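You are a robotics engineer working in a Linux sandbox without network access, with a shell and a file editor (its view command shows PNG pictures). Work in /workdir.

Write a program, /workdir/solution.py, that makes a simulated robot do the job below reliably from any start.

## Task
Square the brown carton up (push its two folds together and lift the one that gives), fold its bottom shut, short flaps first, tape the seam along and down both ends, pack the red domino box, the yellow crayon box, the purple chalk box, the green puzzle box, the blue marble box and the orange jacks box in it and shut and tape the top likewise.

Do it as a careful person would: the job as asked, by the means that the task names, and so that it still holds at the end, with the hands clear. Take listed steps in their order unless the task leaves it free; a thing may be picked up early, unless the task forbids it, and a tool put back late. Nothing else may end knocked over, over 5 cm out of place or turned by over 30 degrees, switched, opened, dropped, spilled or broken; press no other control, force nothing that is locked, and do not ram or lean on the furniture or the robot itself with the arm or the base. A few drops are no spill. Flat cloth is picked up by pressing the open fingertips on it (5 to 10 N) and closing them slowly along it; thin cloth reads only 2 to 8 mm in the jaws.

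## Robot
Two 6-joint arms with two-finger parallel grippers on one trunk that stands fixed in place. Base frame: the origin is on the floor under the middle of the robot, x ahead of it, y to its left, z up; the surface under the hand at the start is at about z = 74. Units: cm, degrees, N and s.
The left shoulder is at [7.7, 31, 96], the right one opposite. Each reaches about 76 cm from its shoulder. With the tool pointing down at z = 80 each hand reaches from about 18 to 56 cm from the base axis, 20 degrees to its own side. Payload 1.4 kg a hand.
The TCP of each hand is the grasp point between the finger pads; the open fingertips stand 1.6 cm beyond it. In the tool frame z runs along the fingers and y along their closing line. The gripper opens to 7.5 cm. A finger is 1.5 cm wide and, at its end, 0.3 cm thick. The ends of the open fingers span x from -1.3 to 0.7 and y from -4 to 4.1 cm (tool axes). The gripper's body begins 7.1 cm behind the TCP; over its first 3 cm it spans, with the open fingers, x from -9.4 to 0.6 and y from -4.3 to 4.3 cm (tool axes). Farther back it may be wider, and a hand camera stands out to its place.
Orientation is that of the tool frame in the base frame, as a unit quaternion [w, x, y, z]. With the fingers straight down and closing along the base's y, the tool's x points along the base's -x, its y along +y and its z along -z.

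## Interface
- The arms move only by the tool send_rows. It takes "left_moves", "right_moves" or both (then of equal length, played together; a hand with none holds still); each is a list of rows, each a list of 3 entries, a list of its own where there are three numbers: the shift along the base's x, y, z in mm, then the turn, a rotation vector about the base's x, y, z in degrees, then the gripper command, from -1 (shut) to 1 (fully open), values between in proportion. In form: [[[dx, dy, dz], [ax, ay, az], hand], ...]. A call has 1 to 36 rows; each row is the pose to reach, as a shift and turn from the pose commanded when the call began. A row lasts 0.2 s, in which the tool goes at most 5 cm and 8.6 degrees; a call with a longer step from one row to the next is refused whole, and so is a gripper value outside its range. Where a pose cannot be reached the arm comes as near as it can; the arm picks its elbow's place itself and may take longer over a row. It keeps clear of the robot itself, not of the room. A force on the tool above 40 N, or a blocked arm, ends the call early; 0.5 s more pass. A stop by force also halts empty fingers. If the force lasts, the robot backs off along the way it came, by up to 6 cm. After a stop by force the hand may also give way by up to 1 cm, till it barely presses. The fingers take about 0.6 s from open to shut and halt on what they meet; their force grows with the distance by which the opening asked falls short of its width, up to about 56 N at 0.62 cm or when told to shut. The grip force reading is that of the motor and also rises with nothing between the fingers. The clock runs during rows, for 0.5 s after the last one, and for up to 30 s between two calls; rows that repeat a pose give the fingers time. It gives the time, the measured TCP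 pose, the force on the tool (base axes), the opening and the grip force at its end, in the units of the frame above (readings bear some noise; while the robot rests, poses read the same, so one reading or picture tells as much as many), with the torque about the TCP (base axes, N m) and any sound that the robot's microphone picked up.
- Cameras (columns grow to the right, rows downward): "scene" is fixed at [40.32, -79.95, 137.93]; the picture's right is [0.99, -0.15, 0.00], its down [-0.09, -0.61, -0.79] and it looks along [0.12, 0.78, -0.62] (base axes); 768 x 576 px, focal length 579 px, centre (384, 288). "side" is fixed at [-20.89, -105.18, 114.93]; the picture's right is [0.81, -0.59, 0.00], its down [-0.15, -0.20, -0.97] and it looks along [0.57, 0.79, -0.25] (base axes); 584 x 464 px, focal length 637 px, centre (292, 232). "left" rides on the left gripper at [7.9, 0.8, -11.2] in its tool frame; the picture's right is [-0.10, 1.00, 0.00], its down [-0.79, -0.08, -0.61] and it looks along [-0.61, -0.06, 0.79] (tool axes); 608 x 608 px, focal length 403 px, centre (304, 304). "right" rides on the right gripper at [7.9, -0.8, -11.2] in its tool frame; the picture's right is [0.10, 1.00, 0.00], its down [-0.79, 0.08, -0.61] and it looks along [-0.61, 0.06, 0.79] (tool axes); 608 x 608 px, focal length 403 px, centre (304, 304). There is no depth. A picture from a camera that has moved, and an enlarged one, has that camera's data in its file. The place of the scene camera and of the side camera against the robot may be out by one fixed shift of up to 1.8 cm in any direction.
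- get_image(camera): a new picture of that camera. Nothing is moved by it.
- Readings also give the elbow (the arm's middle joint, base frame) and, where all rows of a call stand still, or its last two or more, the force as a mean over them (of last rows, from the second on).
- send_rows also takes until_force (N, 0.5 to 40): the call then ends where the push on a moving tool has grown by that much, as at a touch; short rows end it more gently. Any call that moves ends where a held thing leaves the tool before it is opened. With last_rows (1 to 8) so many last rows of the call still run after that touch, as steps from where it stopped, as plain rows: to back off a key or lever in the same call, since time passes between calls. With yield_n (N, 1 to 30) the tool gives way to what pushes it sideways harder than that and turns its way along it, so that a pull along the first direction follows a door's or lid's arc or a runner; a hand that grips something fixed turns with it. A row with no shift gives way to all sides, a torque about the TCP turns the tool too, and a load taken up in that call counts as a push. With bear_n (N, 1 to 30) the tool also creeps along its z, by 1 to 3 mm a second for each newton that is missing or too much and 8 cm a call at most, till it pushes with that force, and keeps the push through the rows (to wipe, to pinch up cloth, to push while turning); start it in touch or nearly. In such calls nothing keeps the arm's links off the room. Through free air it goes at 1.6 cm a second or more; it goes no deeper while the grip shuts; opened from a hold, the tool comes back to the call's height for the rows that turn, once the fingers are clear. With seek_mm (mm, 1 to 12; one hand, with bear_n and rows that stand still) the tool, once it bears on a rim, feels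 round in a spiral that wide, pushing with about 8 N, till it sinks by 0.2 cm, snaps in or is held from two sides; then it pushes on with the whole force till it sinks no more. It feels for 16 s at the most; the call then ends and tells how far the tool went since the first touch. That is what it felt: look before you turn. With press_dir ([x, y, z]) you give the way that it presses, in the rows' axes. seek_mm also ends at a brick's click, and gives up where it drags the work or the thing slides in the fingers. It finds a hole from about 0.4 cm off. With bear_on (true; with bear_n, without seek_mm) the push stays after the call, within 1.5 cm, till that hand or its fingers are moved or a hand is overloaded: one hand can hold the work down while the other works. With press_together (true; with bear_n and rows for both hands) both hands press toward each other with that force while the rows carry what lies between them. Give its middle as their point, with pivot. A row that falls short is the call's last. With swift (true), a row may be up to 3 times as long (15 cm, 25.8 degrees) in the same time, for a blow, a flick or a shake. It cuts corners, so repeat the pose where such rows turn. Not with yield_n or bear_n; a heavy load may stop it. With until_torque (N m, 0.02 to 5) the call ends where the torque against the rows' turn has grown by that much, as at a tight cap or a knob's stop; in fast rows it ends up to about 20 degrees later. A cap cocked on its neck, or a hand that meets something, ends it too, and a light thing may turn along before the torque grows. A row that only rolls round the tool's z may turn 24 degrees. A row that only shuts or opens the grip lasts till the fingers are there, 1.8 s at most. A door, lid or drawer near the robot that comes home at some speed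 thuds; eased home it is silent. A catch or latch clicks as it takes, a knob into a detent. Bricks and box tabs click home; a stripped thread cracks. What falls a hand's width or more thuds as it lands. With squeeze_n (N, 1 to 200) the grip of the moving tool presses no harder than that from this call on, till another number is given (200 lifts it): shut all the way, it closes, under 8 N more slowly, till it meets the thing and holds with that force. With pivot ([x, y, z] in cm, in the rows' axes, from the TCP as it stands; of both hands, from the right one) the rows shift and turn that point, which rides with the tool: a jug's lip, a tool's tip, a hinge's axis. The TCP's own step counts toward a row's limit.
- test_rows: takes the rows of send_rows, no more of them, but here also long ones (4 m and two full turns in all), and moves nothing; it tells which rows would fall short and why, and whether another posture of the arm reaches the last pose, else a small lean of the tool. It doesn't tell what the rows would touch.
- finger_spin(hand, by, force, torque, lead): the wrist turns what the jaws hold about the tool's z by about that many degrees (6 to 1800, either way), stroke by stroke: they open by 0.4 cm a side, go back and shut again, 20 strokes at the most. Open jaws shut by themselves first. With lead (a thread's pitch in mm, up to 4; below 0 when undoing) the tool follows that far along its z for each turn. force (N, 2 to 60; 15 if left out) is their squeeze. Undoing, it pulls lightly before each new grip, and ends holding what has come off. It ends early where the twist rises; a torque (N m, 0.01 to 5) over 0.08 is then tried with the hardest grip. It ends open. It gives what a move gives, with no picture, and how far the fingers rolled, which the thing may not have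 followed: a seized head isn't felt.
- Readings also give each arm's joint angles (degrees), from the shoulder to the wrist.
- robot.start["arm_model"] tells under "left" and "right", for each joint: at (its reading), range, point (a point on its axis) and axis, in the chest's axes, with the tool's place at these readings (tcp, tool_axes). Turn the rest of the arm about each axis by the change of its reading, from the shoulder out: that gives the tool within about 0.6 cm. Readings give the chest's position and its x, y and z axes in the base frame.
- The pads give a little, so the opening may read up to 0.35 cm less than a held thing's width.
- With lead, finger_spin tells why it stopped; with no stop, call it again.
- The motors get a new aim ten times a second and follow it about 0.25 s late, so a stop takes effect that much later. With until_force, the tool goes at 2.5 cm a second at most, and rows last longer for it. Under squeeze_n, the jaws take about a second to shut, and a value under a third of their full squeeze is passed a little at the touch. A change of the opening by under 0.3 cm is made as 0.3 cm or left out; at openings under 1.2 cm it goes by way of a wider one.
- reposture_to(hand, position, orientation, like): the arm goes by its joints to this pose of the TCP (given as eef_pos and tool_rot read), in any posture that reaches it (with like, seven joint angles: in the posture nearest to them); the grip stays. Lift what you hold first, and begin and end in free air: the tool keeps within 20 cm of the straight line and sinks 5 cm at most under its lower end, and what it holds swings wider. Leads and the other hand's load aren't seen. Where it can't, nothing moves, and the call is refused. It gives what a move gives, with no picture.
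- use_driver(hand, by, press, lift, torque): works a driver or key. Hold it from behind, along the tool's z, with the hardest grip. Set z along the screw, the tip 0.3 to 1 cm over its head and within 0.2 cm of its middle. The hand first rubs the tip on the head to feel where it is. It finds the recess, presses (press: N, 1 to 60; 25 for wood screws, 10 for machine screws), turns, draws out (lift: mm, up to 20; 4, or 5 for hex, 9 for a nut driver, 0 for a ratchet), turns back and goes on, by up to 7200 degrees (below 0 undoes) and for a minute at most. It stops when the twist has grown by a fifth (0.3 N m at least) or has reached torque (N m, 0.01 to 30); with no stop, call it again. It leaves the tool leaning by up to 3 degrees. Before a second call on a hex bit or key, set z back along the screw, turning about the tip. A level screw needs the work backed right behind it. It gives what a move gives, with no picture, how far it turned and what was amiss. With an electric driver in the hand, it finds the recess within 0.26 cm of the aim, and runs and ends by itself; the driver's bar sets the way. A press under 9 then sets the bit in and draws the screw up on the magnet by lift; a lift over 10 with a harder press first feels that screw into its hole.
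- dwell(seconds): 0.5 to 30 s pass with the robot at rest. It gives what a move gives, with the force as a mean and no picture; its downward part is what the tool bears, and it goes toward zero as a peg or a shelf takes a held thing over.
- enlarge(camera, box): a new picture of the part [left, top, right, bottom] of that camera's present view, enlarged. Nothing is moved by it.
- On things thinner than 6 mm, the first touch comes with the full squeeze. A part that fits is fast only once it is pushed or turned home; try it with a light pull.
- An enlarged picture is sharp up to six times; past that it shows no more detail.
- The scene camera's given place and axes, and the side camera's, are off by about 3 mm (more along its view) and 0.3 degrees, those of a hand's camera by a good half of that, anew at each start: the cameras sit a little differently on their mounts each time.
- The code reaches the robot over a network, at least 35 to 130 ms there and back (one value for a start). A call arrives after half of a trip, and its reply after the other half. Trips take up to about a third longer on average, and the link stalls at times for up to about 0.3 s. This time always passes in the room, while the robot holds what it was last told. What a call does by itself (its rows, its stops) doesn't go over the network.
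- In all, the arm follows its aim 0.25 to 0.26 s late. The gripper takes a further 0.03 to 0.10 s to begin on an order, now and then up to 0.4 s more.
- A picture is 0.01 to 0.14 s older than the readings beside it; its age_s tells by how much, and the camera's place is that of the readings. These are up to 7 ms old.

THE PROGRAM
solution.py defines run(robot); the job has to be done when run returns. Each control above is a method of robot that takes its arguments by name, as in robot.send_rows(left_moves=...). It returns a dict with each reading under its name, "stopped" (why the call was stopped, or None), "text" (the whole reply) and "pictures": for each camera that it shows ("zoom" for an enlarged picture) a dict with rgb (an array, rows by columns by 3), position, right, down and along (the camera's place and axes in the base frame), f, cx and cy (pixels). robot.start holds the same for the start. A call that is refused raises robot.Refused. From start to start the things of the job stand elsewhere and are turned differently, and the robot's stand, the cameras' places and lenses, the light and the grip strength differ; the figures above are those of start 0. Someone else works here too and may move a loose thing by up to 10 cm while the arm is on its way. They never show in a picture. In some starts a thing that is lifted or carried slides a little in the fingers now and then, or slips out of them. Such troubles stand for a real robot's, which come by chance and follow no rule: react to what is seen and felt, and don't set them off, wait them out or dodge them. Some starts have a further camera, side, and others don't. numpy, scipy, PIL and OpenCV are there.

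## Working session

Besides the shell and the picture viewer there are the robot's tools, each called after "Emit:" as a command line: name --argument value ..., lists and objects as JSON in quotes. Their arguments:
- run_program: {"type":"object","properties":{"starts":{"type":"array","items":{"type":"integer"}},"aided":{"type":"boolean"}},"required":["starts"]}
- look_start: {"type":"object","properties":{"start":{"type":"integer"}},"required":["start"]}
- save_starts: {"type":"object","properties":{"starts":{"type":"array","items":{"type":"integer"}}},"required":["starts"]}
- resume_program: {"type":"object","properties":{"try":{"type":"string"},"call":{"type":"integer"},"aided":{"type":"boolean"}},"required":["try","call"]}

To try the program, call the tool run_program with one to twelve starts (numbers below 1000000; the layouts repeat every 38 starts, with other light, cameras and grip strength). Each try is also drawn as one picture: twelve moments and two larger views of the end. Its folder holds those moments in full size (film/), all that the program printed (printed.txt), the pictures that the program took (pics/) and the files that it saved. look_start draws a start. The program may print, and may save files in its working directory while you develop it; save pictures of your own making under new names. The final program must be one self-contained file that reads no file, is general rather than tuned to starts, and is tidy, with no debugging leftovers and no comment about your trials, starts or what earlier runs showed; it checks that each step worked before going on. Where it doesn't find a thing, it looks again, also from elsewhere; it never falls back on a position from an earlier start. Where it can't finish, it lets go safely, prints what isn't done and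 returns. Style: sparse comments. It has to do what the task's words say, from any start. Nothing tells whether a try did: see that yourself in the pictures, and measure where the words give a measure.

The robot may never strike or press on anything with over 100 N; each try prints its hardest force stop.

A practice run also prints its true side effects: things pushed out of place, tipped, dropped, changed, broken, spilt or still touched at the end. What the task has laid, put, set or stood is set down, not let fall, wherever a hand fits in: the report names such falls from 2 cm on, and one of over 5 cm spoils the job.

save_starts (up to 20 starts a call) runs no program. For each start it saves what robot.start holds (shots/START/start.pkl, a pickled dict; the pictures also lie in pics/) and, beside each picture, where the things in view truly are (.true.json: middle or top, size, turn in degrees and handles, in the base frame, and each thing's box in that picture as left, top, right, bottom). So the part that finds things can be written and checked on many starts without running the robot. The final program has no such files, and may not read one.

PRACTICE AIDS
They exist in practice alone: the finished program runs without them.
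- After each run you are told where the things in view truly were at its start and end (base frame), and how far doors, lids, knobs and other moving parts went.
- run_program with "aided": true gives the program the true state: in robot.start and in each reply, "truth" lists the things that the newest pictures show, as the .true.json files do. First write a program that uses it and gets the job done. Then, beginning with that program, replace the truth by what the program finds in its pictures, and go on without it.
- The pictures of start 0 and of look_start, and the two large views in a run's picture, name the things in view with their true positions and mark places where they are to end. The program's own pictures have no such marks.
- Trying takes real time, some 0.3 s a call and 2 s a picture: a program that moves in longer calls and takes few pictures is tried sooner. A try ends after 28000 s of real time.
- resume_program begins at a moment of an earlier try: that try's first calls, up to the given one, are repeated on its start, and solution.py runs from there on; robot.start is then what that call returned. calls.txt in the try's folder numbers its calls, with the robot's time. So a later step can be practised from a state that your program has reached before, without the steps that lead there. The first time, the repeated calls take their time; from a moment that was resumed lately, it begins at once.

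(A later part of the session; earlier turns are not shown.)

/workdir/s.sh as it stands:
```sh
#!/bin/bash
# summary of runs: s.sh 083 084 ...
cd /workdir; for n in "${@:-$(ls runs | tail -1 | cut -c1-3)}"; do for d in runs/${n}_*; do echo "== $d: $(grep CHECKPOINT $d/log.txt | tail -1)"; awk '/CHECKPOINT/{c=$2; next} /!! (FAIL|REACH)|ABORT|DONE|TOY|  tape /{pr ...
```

View /workdir/runs/117_start0/film.png

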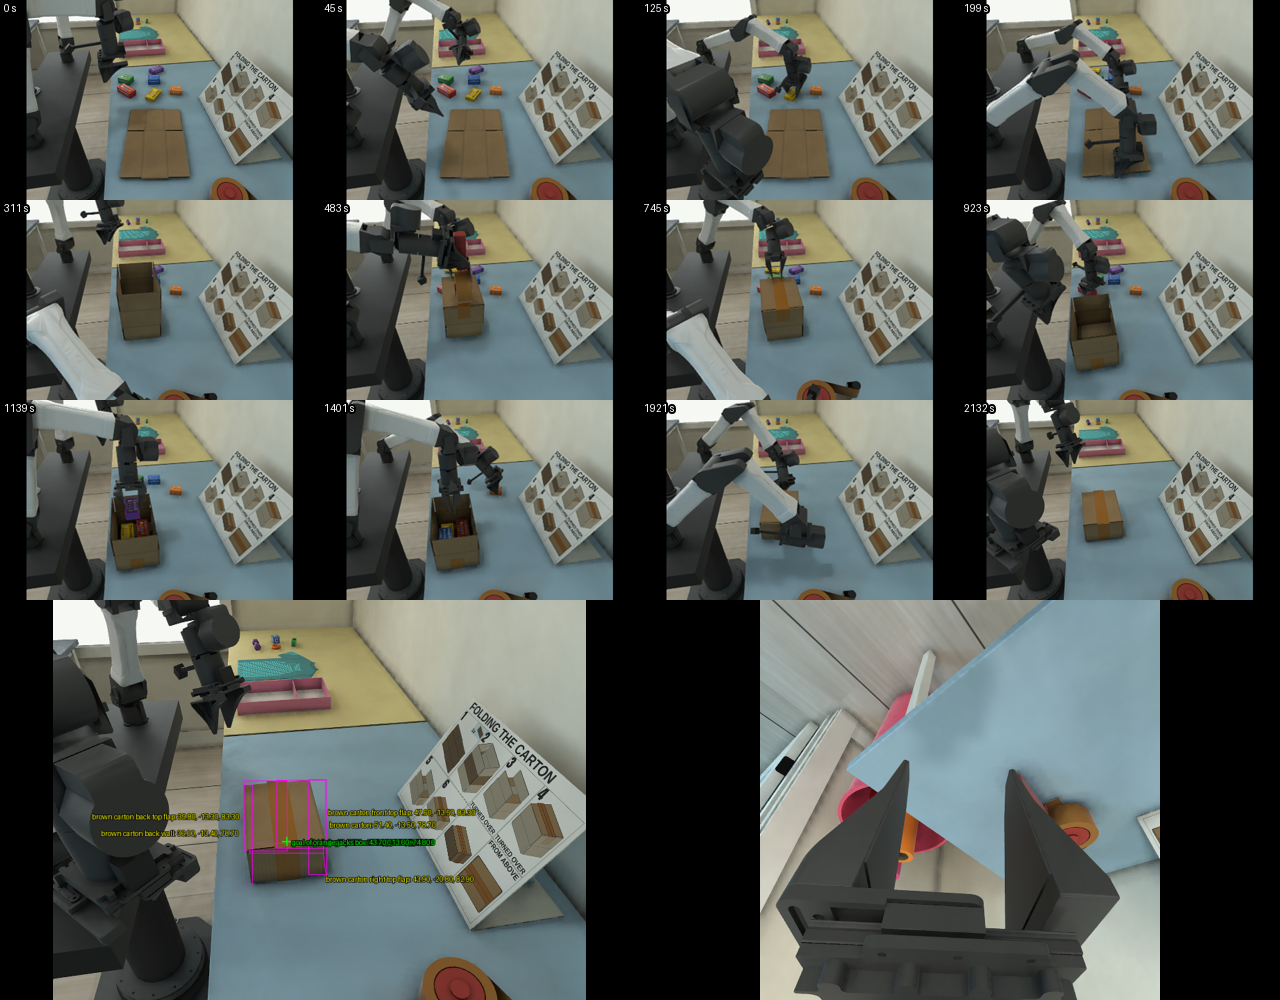

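Emit:
run_program --starts '[1,2,3,4,5,6,31,70]' --aided true

```text
start 1: the program ran to its end; ended at 2313 s after 1482 calls; force stops 0; side effects: none; picture: runs/118_start1/film.png
truly, at the start (base frame, cm): brown carton middle [47.9, -14.0, 74.2], turned -74.0 degrees; red domino box middle [34.4, 3.5, 75.7], turned -158.0 degrees; brown carton inside top [44.1, -15.1, 81.8], turned -74.0 degrees; yellow crayon box middle [45.2, 7.4, 75.1], turned 91.0 degrees; purple chalk box middle [55.9, 6.6, 75.3], turned 82.0 degrees; green puzzle box middle [64.9, 20.5, 75.8], turned 129.0 degrees; blue marble box middle [43.5, 23.9, 75.8], turned 42.0 degrees; orange jacks box middle [68.6, 4.9, 75.5], turned 124.0 degrees; brown carton left bottom flap middle [39.3, -12.8, 74.8], turned to 0.0 degrees (shut 90.0, open 0.0); brown carton front bottom flap middle [39.8, -16.3, 74.2], turned to 0.0 degrees (shut 90.0, open 0.0); brown carton back bottom flap middle [43.9, -30.7, 75.1], turned to 0.0 degrees (shut 90.0, open 0.0); brown carton left wall middle [47.0, -10.7, 74.8], turned to 2.0 degrees (shut 90.0, open 0.0); brown carton right bottom flap middle [45.2, -34.0, 74.4], turned to -0.0 degrees (shut 90.0, open 0.0); brown carton back wall middle [52.0, -28.5, 75.1], turned to 178.0 degrees (shut 90.0, open 0.0); brown carton left top flap middle [54.6, -8.5, 74.8], turned to 0.0 degrees (shut 90.0, open 0.0); brown carton right wall middle [52.9, -31.9, 74.4], turned to 2.0 degrees (shut 90.0, open 0.0)
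truly, at the end (base frame, cm): brown carton middle [51.3, -13.2, 78.7], turned -92.0 degrees; red domino box middle [40.2, -17.0, 76.4], turned 85.0 degrees; brown carton inside top [43.6, -12.9, 74.8], turned -92.0 degrees; yellow crayon box middle [46.7, -17.8, 75.8], turned -93.0 degrees; purple chalk box middle [46.6, -8.9, 76.0], turned 87.0 degrees; green puzzle box middle [40.0, -7.6, 76.5], turned 88.0 degrees; blue marble box middle [47.4, -13.6, 78.9], turned 91.0 degrees; orange jacks box middle [40.5, -13.0, 79.7], turned -92.0 degrees; brown carton left top flap middle [43.8, -5.3, 82.9], turned to 90.0 degrees (shut 90.0, open 0.0); brown carton left wall middle [44.1, -1.5, 78.7], turned to 91.4 degrees (shut 90.0, open 0.0); brown carton back top flap middle [39.8, -12.3, 83.3], turned to 90.1 degrees (shut 90.0, open 0.0); brown carton back wall middle [35.9, -12.2, 78.7], turned to 88.6 degrees (shut 90.0, open 0.0); brown carton left bottom flap middle [43.8, -5.3, 74.5], turned to 89.7 degrees (shut 90.0, open 0.0); brown carton front top flap middle [47.5, -13.0, 83.3], turned to 90.3 degrees (shut 90.0, open 0.0); brown carton back bottom flap middle [39.8, -12.3, 74.2], turned to 90.0 degrees (shut 90.0, open 0.0); brown carton right top flap middle [43.4, -20.0, 82.9], turned to 90.0 degrees (shut 90.0, open 0.0)
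truly, parts that move: brown carton left bottom flap turns from 90 (shut) to 0 (open) degrees: 0 at the start, 0 to 126.6 on the way, 89.7 at the end; brown carton front bottom flap turns from 90 (shut) to 0 (open) degrees: 0 at the start, -1.5 to 90.3 on the way, 90 at the end; brown carton back bottom flap turns from 90 (shut) to 0 (open) degrees: 0 at the start, -1.1 to 90.3 on the way, 90 at the end; brown carton left wall turns from 90 (shut) to 0 (open) degrees: 2 at the start, 2 to 135 on the way, 91.4 at the end; brown carton right bottom flap turns from 90 (shut) to 0 (open) degrees: -0 at the start, -0 to 122.3 on the way, 89.7 at the end; brown carton back wall turns from 90 (shut) to 0 (open) degrees: 178 at the start, 45 to 178 on the way, 88.6 at the end; brown carton left top flap turns from 90 (shut) to 0 (open) degrees: 0 at the start, -0.7 to 123.6 on the way, 90 at the end; brown carton right wall turns from 90 (shut) to 0 (open) degrees: 2 at the start, 2 to 135 on the way, 91.4 at the end

start 2: the program ran to its end; ended at 1884 s after 1189 calls; force stops 0; side effects: none; picture: runs/118_start2/film.png
truly, at the start (base frame, cm): brown carton middle [41.1, -21.8, 74.2], turned -95.0 degrees; red domino box middle [41.6, -0.5, 75.7], turned 95.0 degrees; brown carton inside top [37.2, -21.5, 81.8], turned -95.0 degrees; yellow crayon box middle [52.9, 3.2, 75.1], turned 50.0 degrees; purple chalk box middle [67.1, 3.2, 75.3], turned -80.0 degrees; green puzzle box middle [61.6, 22.6, 75.8], turned 129.0 degrees; blue marble box middle [41.0, 19.8, 75.8], turned -176.0 degrees; orange jacks box middle [72.7, 14.0, 75.5], turned -168.0 degrees; brown carton left bottom flap middle [33.4, -17.6, 74.8], turned to 0.0 degrees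 (shut 90.0, open 0.0); brown carton front bottom flap middle [32.8, -21.1, 74.2], turned to 0.0 degrees (shut 90.0, open 0.0); brown carton left wall middle [41.4, -18.3, 74.8], turned to 2.0 degrees (shut 90.0, open 0.0); brown carton back bottom flap middle [31.5, -36.0, 75.1], turned to 0.0 degrees (shut 90.0, open 0.0); brown carton back wall middle [39.8, -36.8, 75.1], turned to 178.0 degrees (shut 90.0, open 0.0); brown carton left top flap middle [49.4, -19.0, 74.8], turned to 0.0 degrees (shut 90.0, open 0.0); brown carton front top flap middle [49.5, -22.5, 74.2], turned to 0.0 degrees (shut 90.0, open 0.0); brown carton right bottom flap middle [31.6, -39.6, 74.4], turned to -0.0 degrees (shut 90.0, open 0.0)
truly, at the end (base frame, cm): brown carton middle [24.0, -7.8, 78.7], turned 45.0 degrees; red domino box middle [35.3, -12.0, 76.4], turned 45.0 degrees; yellow crayon box middle [30.6, -7.4, 75.8], turned 45.0 degrees; blue marble box middle [27.7, -9.5, 78.8], turned 47.0 degrees; orange jacks box middle [32.0, -15.2, 79.7], turned 44.0 degrees; brown carton left top flap middle [21.7, -20.8, 86.7], turned to 1.3 degrees (shut 90.0, open 0.0); brown carton front top flap middle [24.0, -7.8, 87.1], turned to 1.5 degrees (shut 90.0, open 0.0); brown carton left wall middle [21.6, -20.9, 78.7], turned to 87.6 degrees (shut 90.0, open 0.0); brown carton right top flap middle [37.5, -5.2, 86.7], turned to -0.0 degrees (shut 90.0, open 0.0); brown carton back top flap middle [35.1, -18.2, 87.1], turned to 1.4 degrees (shut 90.0, open 0.0); brown carton right wall middle [37.5, -5.2, 78.7], turned to 87.6 degrees (shut 90.0, open 0.0); brown carton front bottom flap middle [26.6, -10.5, 74.2], turned to 90.0 degrees (shut 90.0, open 0.0); brown carton back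 wall middle [35.2, -18.3, 78.7], turned to 92.4 degrees (shut 90.0, open 0.0); brown carton right bottom flap middle [34.9, -8.0, 74.5], turned to 89.7 degrees (shut 90.0, open 0.0); red tape gun middle [41.5, -24.8, 76.9], turned 67.0 degrees
truly, parts that move: brown carton left bottom flap turns from 90 (shut) to 0 (open) degrees: 0 at the start, 0 to 118.2 on the way, 89.7 at the end; brown carton front bottom flap turns from 90 (shut) to 0 (open) degrees: 0 at the start, -1.4 to 90.3 on the way, 90 at the end; brown carton left wall turns from 90 (shut) to 0 (open) degrees: 2 at the start, 2 to 135 on the way, 87.6 at the end; brown carton back bottom flap turns from 90 (shut) to 0 (open) degrees: 0 at the start, -0.5 to 90.3 on the way, 90 at the end; brown carton back wall turns from 90 (shut) to 0 (open) degrees: 178 at the start, 56.9 to 178 on the way, 92.4 at the end; brown carton left top flap turns from 90 (shut) to 0 (open) degrees: 0 at the start, 0 to 1.4 on the way, 1.3 at the end; brown carton front top flap turns from 90 (shut) to 0 (open) degrees: 0 at the start, -1.4 to 10.2 on the way, 1.5 at the end; brown carton right bottom flap turns from 90 (shut) to 0 (open) degrees: -0 at the start, -0 to 128.3 on the way, 89.7 at the end

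start 3: the program ran to its end; ended at 2083 s after 1379 calls; force stops 0; side effects: none; picture: runs/118_start3/film.png
truly, at the start (base frame, cm): brown carton middle [38.5, -9.5, 74.2], turned -90.0 degrees; red domino box middle [23.6, 7.3, 75.7], turned 71.0 degrees; brown carton inside top [34.5, -9.5, 81.8], turned -90.0 degrees; yellow crayon box middle [57.1, 17.6, 75.1], turned 79.0 degrees; purple chalk box middle [36.5, 6.6, 75.3], turned 33.0 degrees; green puzzle box middle [40.7, 22.1, 75.8], turned 7.0 degrees; blue marble box middle [44.9, 32.4, 75.8], turned 15.0 degrees; orange jacks box middle [54.2, 28.5, 75.5], turned 30.0 degrees; brown carton left bottom flap middle [30.5, -6.0, 74.8], turned to 0.0 degrees (shut 90.0, open 0.0); brown carton front bottom flap middle [30.1, -9.5, 74.2], turned to 0.0 degrees (shut 90.0, open 0.0); brown carton left wall middle [38.5, -6.0, 74.8], turned to 2.0 degrees (shut 90.0, open 0.0); brown carton back bottom flap middle [30.1, -24.5, 75.1], turned to 0.0 degrees (shut 90.0, open 0.0); brown carton left top flap middle [46.5, -6.0, 74.8], turned to 0.0 degrees (shut 90.0, open 0.0); brown carton front top flap middle [46.9, -9.5, 74.2], turned to 0.0 degrees (shut 90.0, open 0.0); brown carton back wall middle [38.5, -24.5, 75.1], turned to 178.0 degrees (shut 90.0, open 0.0); brown carton right bottom flap middle [30.5, -28.0, 74.4], turned to -0.0 degrees (shut 90.0, open 0.0)
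truly, at the end (base frame, cm): brown carton middle [50.7, -13.2, 78.7], turned -90.0 degrees; red domino box middle [39.8, -17.7, 76.4], turned -91.0 degrees; brown carton inside top [43.0, -13.2, 74.8], turned -90.0 degrees; yellow crayon box middle [46.3, -17.8, 75.8], turned -92.0 degrees; purple chalk box middle [45.5, -8.8, 76.0], turned 90.0 degrees; green puzzle box middle [38.8, -8.4, 76.5], turned 89.0 degrees; blue marble box middle [46.5, -13.9, 78.9], turned 92.0 degrees; orange jacks box middle [39.9, -13.6, 79.7], turned 92.0 degrees; brown carton left top flap middle [42.9, -5.8, 82.9], turned to 90.0 degrees (shut 90.0, open 0.0); brown carton left wall middle [42.9, -1.9, 78.7], turned to 90.6 degrees (shut 90.0, open 0.0); red tape gun middle [40.1, -51.8, 76.9], turned 8.0 degrees; brown carton back top flap middle [39.2, -13.1, 83.3], turned to 90.1 degrees (shut 90.0, open 0.0); brown carton left bottom flap middle [42.9, -5.8, 74.5], turned to 89.7 degrees (shut 90.0, open 0.0); brown carton back wall middle [35.3, -13.1, 78.7], turned to 89.4 degrees (shut 90.0, open 0.0); brown carton front top flap middle [46.9, -13.2, 83.3], turned to 90.3 degrees (shut 90.0, open 0.0); brown carton back bottom flap middle [39.2, -13.1, 74.2], turned to 90.0 degrees (shut 90.0, open 0.0)
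truly, parts that move: brown carton left bottom flap turns from 90 (shut) to 0 (open) degrees: 0 at the start, 0 to 123 on the way, 89.7 at the end; brown carton front bottom flap turns from 90 (shut) to 0 (open) degrees: 0 at the start, -1.3 to 90.3 on the way, 90 at the end; brown carton left wall turns from 90 (shut) to 0 (open) degrees: 2 at the start, 2 to 135 on the way, 90.6 at the end; brown carton back bottom flap turns from 90 (shut) to 0 (open) degrees: 0 at the start, -0.3 to 90.3 on the way, 90 at the end; brown carton left top flap turns from 90 (shut) to 0 (open) degrees: 0 at the start, 0 to 125.8 on the way, 90 at the end; brown carton front top flap turns from 90 (shut) to 0 (open) degrees: 0 at the start, -12.8 to 90.3 on the way, 90.3 at the end; brown carton back wall turns from 90 (shut) to 0 (open) degrees: 178 at the start, 51.2 to 178 on the way, 89.4 at the end; brown carton right bottom flap turns from 90 (shut) to 0 (open) degrees: -0 at the start, -0 to 125.6 on the way, 89.7 at the end

start 4: the program ran to its end; ended at 2359 s after 1507 calls; force stops 0; side effects: none; picture: runs/118_start4/film.png
truly, at the start (base frame, cm): brown carton middle [45.7, -23.6, 74.2], turned -68.0 degrees; red domino box middle [50.9, -1.4, 75.7], turned 10.0 degrees; brown carton inside top [42.0, -25.0, 81.8], turned -68.0 degrees; yellow crayon box middle [57.6, 18.8, 75.1], turned -171.0 degrees; purple chalk box middle [33.6, -0.4, 75.3], turned 127.0 degrees; green puzzle box middle [45.2, 10.8, 75.8], turned 75.0 degrees; blue marble box middle [34.8, 20.5, 75.8], turned 56.0 degrees; orange jacks box middle [66.2, 1.5, 75.5], turned 79.0 degrees; brown carton left bottom flap middle [37.0, -23.3, 74.8], turned to 0.0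 degrees (shut 90.0, open 0.0); brown carton front bottom flap middle [37.9, -26.7, 74.2], turned to 0.0 degrees (shut 90.0, open 0.0); brown carton left wall middle [44.4, -20.3, 74.8], turned to 2.0 degrees (shut 90.0, open 0.0); pink gift tray middle [45.0, 57.8, 76.5], turned -90.0 degrees; brown carton back bottom flap middle [43.5, -40.6, 75.1], turned to 0.0 degrees (shut 90.0, open 0.0); brown carton back wall middle [51.3, -37.5, 75.1], turned to 178.0 degrees (shut 90.0, open 0.0); brown carton left top flap middle [51.8, -17.3, 74.8], turned to 0.0 degrees (shut 90.0, open 0.0); brown carton front top flap middle [53.5, -20.5, 74.2], turned to 0.0 degrees (shut 90.0, open 0.0)
truly, at the end (base frame, cm): brown carton middle [50.7, -13.9, 78.7], turned -92.0 degrees; red domino box middle [39.8, -17.5, 76.4], turned -91.0 degrees; brown carton inside top [43.0, -13.6, 74.8], turned -92.0 degrees; yellow crayon box middle [46.6, -18.1, 75.8], turned 87.0 degrees; purple chalk box middle [45.6, -8.7, 76.2], turned -89.0 degrees; green puzzle box middle [40.0, -7.9, 76.5], turned 92.0 degrees; blue marble box middle [47.8, -16.0, 78.8], turned 90.0 degrees; orange jacks box middle [39.5, -13.7, 79.7], turned 91.0 degrees; red tape gun middle [54.7, -62.3, 76.9], turned 1.0 degrees; brown carton right wall middle [42.5, -24.6, 78.7], turned to 91.9 degrees (shut 90.0, open 0.0); pink gift tray middle [45.0, 57.8, 76.5], turned -90.0 degrees; brown carton right top flap middle [42.8, -20.8, 82.9], turned to 90.0 degrees (shut 90.0, open 0.0); brown carton right bottom flap middle [42.8, -20.8, 74.5], turned to 89.7 degrees (shut 90.0, open 0.0)
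truly, parts that move: brown carton left bottom flap turns from 90 (shut) to 0 (open) degrees: 0 at the start, 0 to 121.8 on the way, 89.7 at the end; brown carton front bottom flap turns from 90 (shut) to 0 (open) degrees: 0 at the start, -1.4 to 90.3 on the way, 90 at the end; brown carton left wall turns from 90 (shut) to 0 (open) degrees: 2 at the start, 2 to 135 on the way, 91.9 at the end; brown carton back bottom flap turns from 90 (shut) to 0 (open) degrees: 0 at the start, -2.7 to 90.3 on the way, 90 at the end; brown carton back wall turns from 90 (shut) to 0 (open) degrees: 178 at the start, 45 to 178 on the way, 88.1 at the end; brown carton left top flap turns from 90 (shut) to 0 (open) degrees: 0 at the start, 0 to 126 on the way, 90 at the end; brown carton front top flap turns from 90 (shut) to 0 (open) degrees: 0 at the start, -11.2 to 90.3 on the way, 90.3 at the end; brown carton right bottom flap turns from 90 (shut) to 0 (open) degrees: -0 at the start, -0 to 127.1 on the way, 89.7 at the end

start 5: the program ran to its end; ended at 2356 s after 1580 calls; force stops 0; side effects: none; picture: runs/118_start5/film.png
truly, at the start (base frame, cm): brown carton middle [41.2, -17.2, 74.2], turned -67.0 degrees; red domino box middle [31.1, 5.1, 75.7], turned -51.0 degrees; brown carton inside top [37.6, -18.8, 81.8], turned -67.0 degrees; yellow crayon box middle [43.5, 5.3, 75.1], turned -160.0 degrees; purple chalk box middle [55.7, 5.8, 75.3], turned 83.0 degrees; green puzzle box middle [45.8, 17.6, 75.8], turned 27.0 degrees; blue marble box middle [38.2, 28.6, 75.8], turned 54.0 degrees; orange jacks box middle [65.9, 18.5, 75.5], turned 80.0 degrees; brown carton left bottom flap middle [32.5, -17.1, 74.8], turned to 0.0 degrees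 (shut 90.0, open 0.0); brown carton left wall middle [39.9, -14.0, 74.8], turned to 2.0 degrees (shut 90.0, open 0.0); brown carton front bottom flap middle [33.5, -20.5, 74.2], turned to 0.0 degrees (shut 90.0, open 0.0); brown carton left top flap middle [47.2, -10.9, 74.8], turned to 0.0 degrees (shut 90.0, open 0.0); brown carton front top flap middle [49.0, -14.0, 74.2], turned to 0.0 degrees (shut 90.0, open 0.0); brown carton back bottom flap middle [39.3, -34.3, 75.1], turned to 0.0 degrees (shut 90.0, open 0.0); brown carton back wall middle [47.0, -31.1, 75.1], turned to 178.0 degrees (shut 90.0, open 0.0); brown carton right bottom flap middle [41.0, -37.4, 74.4], turned to -0.0 degrees (shut 90.0, open 0.0)
truly, at the end (base frame, cm): brown carton middle [51.1, -13.4, 78.7], turned -93.0 degrees; red domino box middle [39.9, -17.1, 76.4], turned -95.0 degrees; brown carton inside top [43.4, -13.0, 74.8], turned -93.0 degrees; yellow crayon box middle [47.1, -17.9, 75.8], turned 80.0 degrees; purple chalk box middle [47.0, -8.6, 76.0], turned 89.0 degrees; green puzzle box middle [40.3, -8.0, 76.5], turned 86.0 degrees; blue marble box middle [46.8, -13.6, 78.9], turned 90.0 degrees; orange jacks box middle [40.3, -12.8, 79.7], turned 87.0 degrees; brown carton back top flap middle [39.5, -12.5, 83.3], turned to 90.1 degrees (shut 90.0, open 0.0); brown carton right top flap middle [43.1, -20.2, 82.9], turned to 90.0 degrees (shut 90.0, open 0.0); brown carton back wall middle [35.7, -12.3, 78.7], turned to 88.9 degrees (shut 90.0, open 0.0); brown carton front top flap middle [47.3, -13.2, 83.3], turned to 90.3 degrees (shut 90.0, open 0.0); brown carton left top flap middle [43.7, -5.5, 82.9], turned to 90.0 degrees (shut 90.0, open 0.0); brown carton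 right wall middle [42.8, -24.0, 78.7], turned to 91.1 degrees (shut 90.0, open 0.0); brown carton back bottom flap middle [39.5, -12.5, 74.2], turned to 90.0 degrees (shut 90.0, open 0.0); brown carton left wall middle [44.0, -1.7, 78.7], turned to 91.1 degrees (shut 90.0, open 0.0)
truly, parts that move: brown carton left bottom flap turns from 90 (shut) to 0 (open) degrees: 0 at the start, 0 to 124.9 on the way, 89.7 at the end; brown carton left wall turns from 90 (shut) to 0 (open) degrees: 2 at the start, 2 to 135 on the way, 91.1 at the end; brown carton front bottom flap turns from 90 (shut) to 0 (open) degrees: 0 at the start, -1.5 to 90.3 on the way, 90 at the end; brown carton left top flap turns from 90 (shut) to 0 (open) degrees: 0 at the start, -1 to 125.8 on the way, 90 at the end; brown carton front top flap turns from 90 (shut) to 0 (open) degrees: 0 at the start, -11.9 to 90.3 on the way, 90.3 at the end; brown carton back bottom flap turns from 90 (shut) to 0 (open) degrees: 0 at the start, -0.6 to 90.3 on the way, 90 at the end; brown carton back wall turns from 90 (shut) to 0 (open) degrees: 178 at the start, 45 to 178 on the way, 88.9 at the end; brown carton right bottom flap turns from 90 (shut) to 0 (open) degrees: -0 at the start, -0 to 125.2 on the way, 89.7 at the end

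start 6: the program ran to its end; ended at 1383 s after 783 calls; force stops 0; side effects: none; picture: runs/118_start6/film.png
truly, at the start (base frame, cm): brown carton middle [57.4, -19.8, 74.2], turned -120.0 degrees; red domino box middle [60.0, 2.7, 75.7], turned 162.0 degrees; brown carton inside top [54.0, -17.8, 81.8], turned -120.0 degrees; yellow crayon box middle [40.3, -9.6, 75.1], turned 175.0 degrees; purple chalk box middle [44.5, 21.1, 75.3], turned -167.0 degrees; green puzzle box middle [54.4, 18.7, 75.8], turned -87.0 degrees; blue marble box middle [40.0, 3.6, 75.8], turned -19.0 degrees; orange jacks box middle [70.3, 3.9, 75.5], turned 5.0 degrees; brown carton back bottom flap middle [42.6, -28.5, 75.1], turned to 0.0 degrees (shut 90.0, open 0.0); brown carton right bottom flap middle [41.1, -31.8, 74.4], turned to -0.0 degrees (shut 90.0, open 0.0); brown carton back wall middle [49.8, -32.8, 75.1], turned to 178.0 degrees (shut 90.0, open 0.0); brown carton front bottom flap middle [50.2, -15.6, 74.2], turned to 0.0 degrees (shut 90.0, open 0.0); brown carton right wall middle [48.0, -35.8, 74.4], turned to 2.0 degrees (shut 90.0, open 0.0); brown carton left bottom flap middle [52.3, -12.8, 74.8], turned to 0.0 degrees (shut 90.0, open 0.0); brown carton left wall middle [59.2, -16.8, 74.8], turned to 2.0 degrees (shut 90.0, open 0.0); brown carton back top flap middle [57.0, -37.0, 75.1], turned to 0.0 degrees (shut 90.0, open 0.0)
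truly, at the end (base frame, cm): brown carton middle [38.9, -11.4, 86.1], turned -92.0 degrees; red domino box middle [41.8, 28.3, 75.7], turned -160.0 degrees; brown carton inside top [46.6, -11.7, 90.1], turned -92.0 degrees; yellow crayon box middle [63.0, 26.5, 75.1], turned 121.0 degrees; purple chalk box middle [44.5, 21.1, 75.3], turned -167.0 degrees; green puzzle box middle [54.4, 18.7, 75.8], turned -87.0 degrees; blue marble box middle [42.2, 10.9, 75.8], turned 21.0 degrees; orange jacks box middle [70.3, 3.9, 75.5], turned 5.0 degrees; brown carton front top flap middle [38.8, -11.4, 77.8], turned to -0.4 degrees (shut 90.0, open 0.0); brown carton front bottom flap middle [41.9, -11.6, 93.0], turned to 52.5 degrees (shut 90.0, open 0.0); pink gift tray middle [55.0, 57.8, 76.5], turned -90.0 degrees; brown carton left bottom flap middle [46.8, -4.5, 90.5], turned to 87.7 degrees (shut 90.0, open 0.0); brown carton left wall middle [47.0, -0.7, 86.1], turned to 89.2 degrees (shut 90.0, open 0.0); brown carton left top flap middle [47.0, -0.7, 78.1], turned to 0.0 degrees (shut 90.0, open 0.0); brown carton right bottom flap middle [46.3, -19.2, 90.5], turned to 87.7 degrees (shut 90.0, open 0.0); brown carton back bottom flap middle [51.2, -12.1, 93.0], turned to 52.6 degrees (shut 90.0, open 0.0)
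truly, parts that move: brown carton back bottom flap turns from 90 (shut) to 0 (open) degrees: 0 at the start, -2.3 to 90.3 on the way, 52.6 at the end; brown carton right bottom flap turns from 90 (shut) to 0 (open) degrees: -0 at the start, -0 to 125.3 on the way, 87.7 at the end; brown carton back wall turns from 90 (shut) to 0 (open) degrees: 178 at the start, 56 to 178 on the way, 90.8 at the end; brown carton front bottom flap turns from 90 (shut) to 0 (open) degrees: 0 at the start, -1.4 to 90 on the way, 52.5 at the end; brown carton right wall turns from 90 (shut) to 0 (open) degrees: 2 at the start, 2 to 135 on the way, 89.2 at the end; brown carton left bottom flap turns from 90 (shut) to 0 (open) degrees: 0 at the start, 0 to 121.9 on the way, 87.7 at the end; brown carton left wall turns from 90 (shut) to 0 (open) degrees: 2 at the start, 2 to 135 on the way, 89.2 at the end; brown carton back top flap turns from 90 (shut) to 0 (open) degrees: 0 at the start, -0.2 to 18.6 on the way, 7.6 at the end

start 31: the program ran to its end; ended at 230 s after 146 calls; force stops 0; side effects: none; picture: runs/118_start31/film.png
truly, at the start (base frame, cm): brown carton middle [47.6, 16.1, 74.2], turned -39.0 degrees; red domino box middle [28.1, 31.7, 75.7], turned 60.0 degrees; brown carton inside top [45.1, 13.0, 81.8], turned -39.0 degrees; yellow crayon box middle [47.6, 54.9, 75.1], turned -134.0 degrees; purple chalk box middle [42.7, 37.5, 75.3], turned 9.0 degrees; green puzzle box middle [30.3, 53.7, 75.8], turned 17.0 degrees; blue marble box middle [24.3, 42.3, 75.8], turned 105.0 degrees; orange jacks box middle [38.0, 47.0, 75.5], turned 27.0 degrees; brown carton left bottom flap middle [39.9, 12.1, 74.8], turned to 0.0 degrees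 (shut 90.0, open 0.0); brown carton front bottom flap middle [42.3, 9.6, 74.2], turned to 0.0 degrees (shut 90.0, open 0.0); brown carton left wall middle [44.9, 18.3, 74.8], turned to 2.0 degrees (shut 90.0, open 0.0); brown carton back bottom flap middle [54.0, 0.1, 75.1], turned to 0.0 degrees (shut 90.0, open 0.0); brown carton left top flap middle [49.9, 24.5, 74.8], turned to 0.0 degrees (shut 90.0, open 0.0); brown carton right bottom flap middle [57.0, -1.8, 74.4], turned to -0.0 degrees (shut 90.0, open 0.0); brown carton front top flap middle [52.9, 22.6, 74.2], turned to 0.0 degrees (shut 90.0, open 0.0); brown carton back wall middle [59.3, 6.6, 75.1], turned to 178.0 degrees (shut 90.0, open 0.0)
truly, at the end (base frame, cm): brown carton middle [47.6, 16.1, 74.2], turned -39.0 degrees; red domino box middle [28.1, 31.7, 75.7], turned 60.0 degrees; brown carton inside top [45.1, 13.0, 81.8], turned -39.0 degrees; yellow crayon box middle [47.6, 54.9, 75.1], turned -134.0 degrees; purple chalk box middle [42.7, 37.5, 75.3], turned 9.0 degrees; green puzzle box middle [30.3, 53.7, 75.8], turned 17.0 degrees; blue marble box middle [24.3, 42.3, 75.8], turned 105.0 degrees; orange jacks box middle [38.0, 47.0, 75.5], turned 27.0 degrees; brown carton left bottom flap middle [39.9, 12.1, 74.8], turned to 0.0 degrees (shut 90.0, open 0.0); brown carton left wall middle [44.9, 18.3, 74.8], turned to 2.0 degrees (shut 90.0, open 0.0); brown carton front bottom flap middle [42.3, 9.6, 74.2], turned to 0.0 degrees (shut 90.0, open 0.0); brown carton left top flap middle [49.9, 24.5, 74.8], turned to 0.0 degrees (shut 90.0, open 0.0); brown carton front top flap middle [52.9, 22.6, 74.2], turned to 0.0 degrees (shut 90.0, open 0.0); brown carton back bottom flap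 middle [54.0, 0.1, 75.1], turned to 0.0 degrees (shut 90.0, open 0.0); brown carton back wall middle [59.3, 6.6, 75.1], turned to 178.0 degrees (shut 90.0, open 0.0)
truly, parts that move: brown carton left bottom flap turns from 90 (shut) to 0 (open) degrees: 0 at the start, 0 to 0 on the way, 0 at the end; brown carton front bottom flap turns from 90 (shut) to 0 (open) degrees: 0 at the start, 0 to 0 on the way, 0 at the end; brown carton left wall turns from 90 (shut) to 0 (open) degrees: 2 at the start, 2 to 2 on the way, 2 at the end; brown carton back bottom flap turns from 90 (shut) to 0 (open) degrees: 0 at the start, 0 to 0 on the way, 0 at the end; brown carton left top flap turns from 90 (shut) to 0 (open) degrees: 0 at the start, 0 to 0 on the way, 0 at the end; brown carton right bottom flap turns from 90 (shut) to 0 (open) degrees: -0 at the start, -0 to -0 on the way, -0 at the end; brown carton front top flap turns from 90 (shut) to 0 (open) degrees: 0 at the start, 0 to 0 on the way, 0 at the end; brown carton back wall turns from 90 (shut) to 0 (open) degrees: 178 at the start, 178 to 178 on the way, 178 at the end

start 70: the program ran to its end; ended at 2237 s after 1455 calls; force stops 0; side effects: none; picture: runs/118_start70/film.png
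truly, at the start (base frame, cm): brown carton middle [42.2, -19.6, 74.2], turned 3.0 degrees; red domino box middle [34.8, 7.6, 75.7], turned -53.0 degrees; brown carton inside top [42.4, -23.5, 81.8], turned 3.0 degrees; yellow crayon box middle [51.7, 6.2, 75.1], turned 123.0 degrees; purple chalk box middle [63.7, -0.3, 75.3], turned -178.0 degrees; green puzzle box middle [63.2, 11.6, 75.8], turned 89.0 degrees; blue marble box middle [42.3, 24.3, 75.8], turned 13.0 degrees; orange jacks box middle [66.2, 25.5, 75.5], turned 32.0 degrees; brown carton left wall middle [38.7, -19.7, 74.8], turned to 2.0 degrees (shut 90.0, open 0.0); brown carton left bottom flap middle [39.1, -27.7, 74.8], turned to 0.0 degrees (shut 90.0, open 0.0); brown carton left top flap middle [38.3, -11.7, 74.8], turned to 0.0 degrees (shut 90.0, open 0.0); brown carton front bottom flap middle [42.6, -27.9, 74.2], turned to 0.0 degrees (shut 90.0, open 0.0); brown carton front top flap middle [41.8, -11.2, 74.2], turned to 0.0 degrees (shut 90.0, open 0.0); brown carton back wall middle [57.2, -18.9, 75.1], turned to 178.0 degrees (shut 90.0, open 0.0); brown carton back bottom flap middle [57.6, -27.3, 75.1], turned to 0.0 degrees (shut 90.0, open 0.0); brown carton back top flap middle [56.8, -10.5, 75.1], turned to 0.0 degrees (shut 90.0, open 0.0)
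truly, at the end (base frame, cm): brown carton middle [51.4, -13.1, 78.7], turned -92.0 degrees; red domino box middle [39.8, -17.0, 76.4], turned -90.0 degrees; brown carton inside top [43.7, -12.8, 74.8], turned -92.0 degrees; yellow crayon box middle [47.1, -17.5, 75.8], turned -93.0 degrees; purple chalk box middle [46.1, -8.6, 76.0], turned -93.0 degrees; green puzzle box middle [39.7, -8.0, 76.5], turned 87.0 degrees; blue marble box middle [46.9, -13.6, 78.9], turned 92.0 degrees; orange jacks box middle [40.4, -12.9, 79.7], turned 89.0 degrees; brown carton left top flap middle [43.9, -5.4, 82.9], turned to 90.0 degrees (shut 90.0, open 0.0); brown carton left wall middle [44.1, -1.6, 78.7], turned to 90.3 degrees (shut 90.0, open 0.0); brown carton back top flap middle [39.8, -12.6, 83.3], turned to 90.1 degrees (shut 90.0, open 0.0); brown carton back wall middle [36.0, -12.5, 78.7], turned to 89.7 degrees (shut 90.0, open 0.0); brown carton left bottom flap middle [43.9, -5.4, 74.5], turned to 89.7 degrees (shut 90.0, open 0.0); brown carton front top flap middle [47.5, -13.0, 83.3], turned to 90.3 degrees (shut 90.0, open 0.0); red tape gun middle [49.2, -49.6, 76.9], turned 12.0 degrees; brown carton back bottom flap middle [39.8, -12.6, 74.2], turned to 90.0 degrees (shut 90.0, open 0.0)
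truly, parts that move: brown carton left wall turns from 90 (shut) to 0 (open) degrees: 2 at the start, 2 to 135 on the way, 90.3 at the end; brown carton left bottom flap turns from 90 (shut) to 0 (open) degrees: 0 at the start, 0 to 127.9 on the way, 89.7 at the end; brown carton left top flap turns from 90 (shut) to 0 (open) degrees: 0 at the start, 0 to 125.8 on the way, 90 at the end; brown carton front bottom flap turns from 90 (shut) to 0 (open) degrees: 0 at the start, -1.5 to 90.3 on the way, 90 at the end; brown carton front top flap turns from 90 (shut) to 0 (open) degrees: 0 at the start, -11.3 to 90.3 on the way, 90.3 at the end; brown carton back wall turns from 90 (shut) to 0 (open) degrees: 178 at the start, 55.1 to 178 on the way, 89.7 at the end; brown carton back bottom flap turns from 90 (shut) to 0 (open) degrees: 0 at the start, -0.5 to 90.3 on the way, 90 at the end; brown carton back top flap turns from 90 (shut) to 0 (open) degrees: 0 at the start, -11.6 to 90.3 on the way, 90.1 at the end
```

```bash
cd /workdir && EX='TOY' ./s.sh 118
```

```text
== runs/118_start1: CHECKPOINT end call 1476 t 2300.6 real 2265
  [stand]  tape [ 6.8 15.8] rips 10 True
  [turned]  tape [ 4.3 21.3] rips 9 True
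  [purple]  !! FAIL take:1298>plan:1350 the green has moved
  [orange]  tape [ 6.8 16.3] rips 12 True
  [turned2]  tape [ 6.8 21.3] rips 11 True
  [end]DONE
== runs/118_start2: CHECKPOINT orange call 1070 t 1682.8 real 1480
  [survey]  !! FAIL put:1359>travel:908 stopped in row 4 (left hand): the held thing left the tool; the commanded pose is now the measured o
  [square]  !! FAIL travel:908>send:729 left hand would fall short: row 29, 30, 31, 32, 33, 34, 35, 36 (row 29: joint 6 at its end (1 is at 
  [stand]  tape [ 6.3 15.8] rips 9 True
  [turned]  tape [ 6.3 21.3] rips 9 True
  [yellow]  !! FAIL move_toy:1487>take:1322 stopped in row 5 (left hand): the held thing left the tool; the commanded pose is now the measured o
  [yellow]  !! FAIL approach:1495>travel:908 stopped in row 5 (right hand): the held thing left the tool; the commanded pose is now the measured 
  [orange]  !! FAIL clamp:1584>approach:1502 the carton has moved
  [orange]  !! FAIL fold_and_tape:2368>slide:1620 the hands cannot reach round the carton
  [orange]  !! FAIL fold_and_tape:2368>slide:1620 the hands cannot reach round the carton
  [orange]  !! FAIL fold_and_tape:2368>slide:1620 the hands cannot reach round the carton
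  [orange]  !! FAIL fold_and_tape:2368>slide:1620 the hands cannot reach round the carton
  [orange]  !! FAIL fold_and_tape:2368>slide:1620 the hands cannot reach round the carton
  [orange]ABORT Failure('the hands cannot reach round the carton') [('main', 2753), ('_persisting', 2739), ('persist', 2506), ('g', 2733), ('fold_and_tape', 2368), ('slide', 1620), ('ex
== runs/118_start3: CHECKPOINT end call 1373 t 2071.5 real 2088
  [stand]  tape [ 6.3 15.8] rips 10 True
  [turned]  tape [ 6.3 21.3] rips 9 True
  [orange]  tape [ 6.8 16.3] rips 11 True
  [turned2]  tape [ 6.8 21.3] rips 11 True
  [end]DONE
== runs/118_start31: CHECKPOINT survey call 124 t 201.8 real 195
  [survey]  !! FAIL g:2733>make_room:1873 there is no place on the table that both hands can work at
  [survey]  !! FAIL g:2733>make_room:1873 there is no place on the table that both hands can work at
  [survey]  !! FAIL g:2733>make_room:1873 there is no place on the table that both hands can work at
  [survey]  !! FAIL g:2733>make_room:1873 there is no place on the table that both hands can work at
  [survey]  !! FAIL g:2733>make_room:1873 there is no place on the table that both hands can work at
  [survey]ABORT Failure('there is no place on the table that both hands can work at') [('main', 2753), ('_persisting', 2739), ('persist', 2506), ('g', 2733), ('make_room', 1873), ('expe
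== runs/118_start4: CHECKPOINT end call 1502 t 2347.1 real 2327
  [stand]  tape [ 6.3 15.8] rips 9 True
  [turned]  tape [ 6.3 21.3] rips 10 True
  [green]  !! FAIL move_toy:1487>take:1322 stopped in row 5 (left hand): the held thing left the tool; the commanded pose is now the measured o
  [orange]  tape [ 6.8 16.3] rips 9 True
  [turned2]  tape [ 6.8 21.3] rips 12 True
  [end]DONE
== runs/118_start5: CHECKPOINT end call 1575 t 2345.9 real 2348
  [stand]  tape [ 6.8 15.8] rips 9 True
  [turned]  tape [ 6.3 21.3] rips 8 True
  [blue]  !! FAIL take:1298>plan:2453 the orange box has moved
  [orange]  tape [ 6.8 16.3] rips 10 True
  [turned2]  tape [ 6.8 21.3] rips 11 True
  [end]DONE
== runs/118_start6: CHECKPOINT stand call 216 t 366.1 real 339
  [stand]  !! FAIL strip:1808>travel:908 stopped in row 35 (right hand): the held thing left the tool; the commanded pose is now the measured
  [stand]  !! FAIL find:1365>search:1157 the gun is not to be found
  [stand]  !! FAIL find:1365>search:1157 the gun is not to be found
  [stand]  !! FAIL find:1365>search:1157 the gun is not to be found
  [stand]  !! FAIL find:1365>search:1157 the gun is not to be found
  [stand]ABORT Failure('the gun is not to be found') [('main', 2753), ('_persisting', 2739), ('persist', 2506), ('g', 2733), ('fold_and_tape', 2363), ('stage_gun', 1727), ('move_gun', 
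== runs/118_start70: CHECKPOINT end call 1449 t 2224.7 real 2245
  [stand]  tape [ 6.3 15.3] rips 10 True
  [turned]  tape [ 6.3 21.3] rips 9 True
  [orange]  tape [ 6.8 15.8] rips 10 True
  [turned2]  tape [ 6.8 21.3] rips 11 True
  [end]DONE
```

```bash
cd /workdir && sed -n '/CHECKPOINT blue/,$p' runs/118_start2/log.txt | cut -c1-250; awk '$1>=1060' runs/118_start2/trace.txt | cut -c1-190 | head -50
```

```text
CHECKPOINT blue call 1010 t 1582.8 real 1395
  see pack:2467>look_inside:2422 (39.7,-26.2,-90)->(39.7,-26.5,-90) r90 w90 n461 sh0.74 sc0.21 v3 | [31.7, -26.5, 78.7] yaw 89.0 tilt 90 wall 87.6 bbf=90
  TOY orange [-0.5  2.9  5.7] -1 2
CHECKPOINT orange call 1070 t 1682.8 real 1480
  see slide:1620>clamp:1598 (39.7,-26.5,-90)->(29.7,-18.6,-151) r90 w90 n700 sh0.46 sc0.03 v3 | [26.0, -12.1, 78.7] yaw 27.0 tilt 90 wall 87.6 btf=4 fbf=90
  !! FAIL clamp:1584>approach:1502 the carton has moved
  see g:2733>recover:2481 (29.7,-13.0,-133)->(29.7,-13.0,-134) r90 w90 n711 sh0.65 sc0.39 v3 | [24.0, -7.8, 78.7] yaw 45.0 tilt 90 wall 87.6 bbf=90 fbf=90 lbf=90
  !! FAIL fold_and_tape:2368>slide:1620 the hands cannot reach round the carton
  see g:2733>recover:2481 (29.7,-13.0,-134)->(29.7,-13.0,-134) r90 w90 n713 sh0.65 sc0.36 v3 | [24.0, -7.8, 78.7] yaw 45.0 tilt 90 wall 87.6 fbf=90 lbf=90
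  !! FAIL fold_and_tape:2368>slide:1620 the hands cannot reach round the carton
  see g:2733>recover:2481 (29.7,-13.0,-134)->(29.7,-13.1,-134) r90 w90 n722 sh0.66 sc0.37 v3 | [24.0, -7.8, 78.7] yaw 45.0 tilt 90 wall 87.6 fbf=90 lbf=90
  !! FAIL fold_and_tape:2368>slide:1620 the hands cannot reach round the carton
  see g:2733>recover:2481 (29.7,-13.1,-134)->(29.8,-13.0,-135) r90 w90 n723 sh0.59 sc0.36 v3 | [24.0, -7.8, 78.7] yaw 45.0 tilt 90 wall 87.6 fbf=90 lbf=90
  !! FAIL fold_and_tape:2368>slide:1620 the hands cannot reach round the carton
  see g:2733>recover:2481 (29.8,-13.0,-135)->(29.8,-13.0,-134) r90 w90 n713 sh0.64 sc0.40 v3 | [24.0, -7.8, 78.7] yaw 45.0 tilt 90 wall 87.6 fbf=90 lbf=90
  !! FAIL fold_and_tape:2368>slide:1620 the hands cannot reach round the carton
ABORT Failure('the hands cannot reach round the carton') [('main', 2753), ('_persisting', 2739), ('persist', 2506), ('g', 2733), ('fold_and_tape', 2368), ('slide', 1620), ('expect', 39)]
  TRUE abort [24.0, -7.8, 78.7] yaw 45.0 tilt 90 wall 87.6 fbf=90 lbf=90
1060 pack:2466>stow:2410 r [ 42.8 -25.9  80.3] e[-0.1  0.   0.1] r0 w4.26 p[-0. -0. -2.]
1061 pack:2466>stow:2411 r [ 42.8 -25.9  80.3] e[-0.   0.   0.2] r0 w4.26
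1062 stow:2412>jaws:849 r [ 42.7 -25.9  80.1] e[-0.1 -0.  -0. ] r0 w5.28
1063 pack:2466>stow:2415 r [ 41.2 -26.1  84.1] e[-0.2 -0.2 -0.1] r1 w5.28
1064 pack:2466>stow:2416 r [ 39.2 -25.9  94.7] e[-0.5 -0.   0.1] r1 w1.09
1065 glance:1107>travel:908 r [ 39.9 -27.8  92.1] e[ 0.2 -0.  -0.1] r1 w1.06
1071 take:1300>jaws:849 r [ 39.9 -27.9  91.9] e[ 0.2 -0.1 -0.3] r0 w5.51
1072 take:1302>travel:908 r [ 43.8 -69.6  82.4] e[-0.2 -0.8  0.1] r1 w5.51
1073 take:1303>settle:823 r [ 43.8 -68.9  82.1] e[-0.2 -0.  -0.2] r1 w5.51
1076 move_gun:1665>take:1312 r [ 45.6 -67.8  79. ] e[ 0.1 -0.   0.3] r0 w5.51
1077 take:1313>settle:823 r [ 45.6 -67.8  78.8] e[ 0.1 -0.1  0.1] r0 w5.51
1078 move_gun:1665>take:1314 r [ 46.5 -67.3  75.4] e[ 0.  -0.1  0.3] r0 w5.51
1079 take:1315>settle:823 r [ 46.5 -67.3  75. ] e[-0.  -0.  -0.1] r0 w5.51
1080 take:1317>jaws:849 r [ 46.5 -67.4  75. ] e[ 0.  -0.1 -0.1] r0 w2.18
1081 move_gun:1665>take:1322 r [ 47.1 -67.1  79.5] e[0.6 0.2 0.8] r2 w2.15
1082 put:1359>travel:908 r [ 46.5 -66.8  79.6] e[0.7 0.4 0.1] r2 w2.15
1083 put:1360>release:1333 r [ 46.8 -66.9  78.8] e[1.  0.3 2.3] r4 w2.15
1084 release:1334>settle:823 r [ 46.9 -66.7  78.7] e[1.1 0.4 2.2] r4 w2.15
1085 release:1334>settle:823 r [ 46.9 -66.7  78.6] e[1.1 0.4 2.1] r4 w2.15
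1086 put:1360>release:1335 r [ 47.3 -67.   78.5] e[1.6 0.1 3.5] r5 w2.15
1087 put:1360>release:1337 r [ 47.3 -67.1  78.3] e[1.5 0.1 3.3] r5 w2.15 p[-0. -0. -1.]
1088 put:1360>release:1338 r [ 47.2 -67.1  78.4] e[1.5 0.1 3.4] r5 w2.15
1089 release:1339>jaws:849 r [ 46.1 -67.3  74.5] e[ 0.3 -0.2 -0.5] r2 w5.54
1090 move_gun:1666>put:1361 r [ 43.  -67.2  78.7] e[-0.7  0.7 -3.5] r3 w5.54
1093 clamp:1583>jaws:849 l [ 33.4  22.3 100.5] e[-0.4  0.   0. ] r0 w0.0 r [ 43.  -67.8  78.9] e[-0.7  0.2 -3.3] r3 w2.15
1094 approach:1495>travel:908 l [ 39.8 -12.1  82.8] e[ 0.1  0.1 -0.2] r0 w0.0
1095 approach:1495>travel:908 r [ 39.9 -41.8  81.9] e[ 0.2 -1.1 -1.2] r4 w2.15
1101 slide:1620>clamp:1585 l [ 39.7 -12.7  77.9] e[-0.1  0.5 -0.1] r1 w0.0 r [ 40.9 -40.5  78.8] e[ 1.2 -0.7  0.8] r6 w2.15
1102 clamp:1586>settle:823 l [ 39.7 -12.8  77.9] e[-0.1  0.4 -0.1] r1 w0.0 r [ 40.8 -40.5  78.7] e[ 1.1 -0.7  0.7] r6 w2.15
1103 clamp:1586>settle:823 l [ 39.8 -12.8  77.9] e[ 0.1  0.4 -0.1] r1 w0.0 r [ 40.7 -40.4  78.5] e[ 1.  -0.6  0.5] r6 w2.15
1104 clamp:1586>settle:823 l [ 39.8 -12.9  77.9] e[ 0.1  0.3 -0.1] r1 w0.0 r [ 40.7 -40.4  78.5] e[ 1.1 -0.6  0.4] r6 w2.15
1105 slide:1620>clamp:1587 l [ 40.  -13.3  78.1] e[0.2 1.4 0. ] r2 w0.0 p[-0. -9. -0.] r [ 40.6 -39.9  78. ] e[ 0.9 -1.7 -0. ] r7 w2.18 p[ 0.  9. -0.]
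1106 slide:1620>clamp:1596 l [ 40.4 -12.9  77.7] e[ 0.6 -0.3 -0.4] r1 w0.0 r [ 40.6 -40.5  77.7] e[ 0.9 -0.2 -0.4] r6 w2.21
1107 slide:1620>clamp:1597 l [ 40.1 -12.7  82.7] e[ 0.3 -0.5 -0.4] r2 w0.0 r [ 38.9 -40.6  80.5] e[-0.8  0.2 -2.5] r4 w2.15
1108 stand_back:935>travel:908 l [ 34.8  29.7 100.5] e[ 0.  0. -0.] r0 w0.0
1109 stand_back:935>travel:908 r [ 34.1 -37.5  99.7] e[ 0.7  0.1 -0.5] r1 w2.15
1111 glance:1107>travel:908 l [ 31.1 -12.6  97.9] e[-0.3 -0.1 -0.1] r1 w0.0
1114 glance:1107>travel:908 r [ 28.2 -38.8  97.9] e[ 0.7 -1.5 -0.1] r4 w2.15
1118 clamp:1583>jaws:849 l [ 31.2 -12.6  97.9] e[-0.2 -0.2 -0.1] r1 w0.0 r [ 28.2 -38.7  97.9] e[ 0.7 -1.5 -0.1] r4 w2.15
1119 approach:1495>travel:908 l [24.7 -9.4 83.1] e[ 0.1 -0.1  0. ] r1 w0.0
1120 approach:1495>travel:908 r [ 39.1 -32.5  80.6] e[ 4.2 -4.6 -2.5] r16 w2.18
1126 let_go:1389>jaws:849 l [23.6 -8.  82.1] e[-1.   1.3 -1. ] r4 w0.0
1128 recover:2471>let_go:1392 l [23.4 -7.4 81.8] e[-0.2  0.5 -0.3] r2 w0.0
1129 let_go:1389>jaws:849 r [ 35.5 -27.7  83.2] e[0.6 0.2 0.2] r2 w2.97
1130 recover:2471>let_go:1392 r [ 35.8 -27.5  83.4] e[0.3 0.2 0.2] r1 w2.97
1131 let_go:1394>back_off:841 l [23.  -6.5 87. ] e[ 0.1 -0.  -0.2] r0 w0.0
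1132 stand_back:935>travel:908 l [ 13.3  57.2 100.4] e[-0.5  0.2 -0.1] r1 w0.0
1134 glance:1107>travel:908 l [22.1  1.2 97.6] e[ 0.2 -0.1 -0.4] r0 w0.0
1137 glance:1107>travel:908 r [ 16.  -22.9  98.1] e[-0.5 -0.3  0.2] r0 w2.97
1140 let_go:1389>jaws:849 l [22.1  1.2 97.6] e[ 0.2 -0.1 -0.4] r0 w0.0
```

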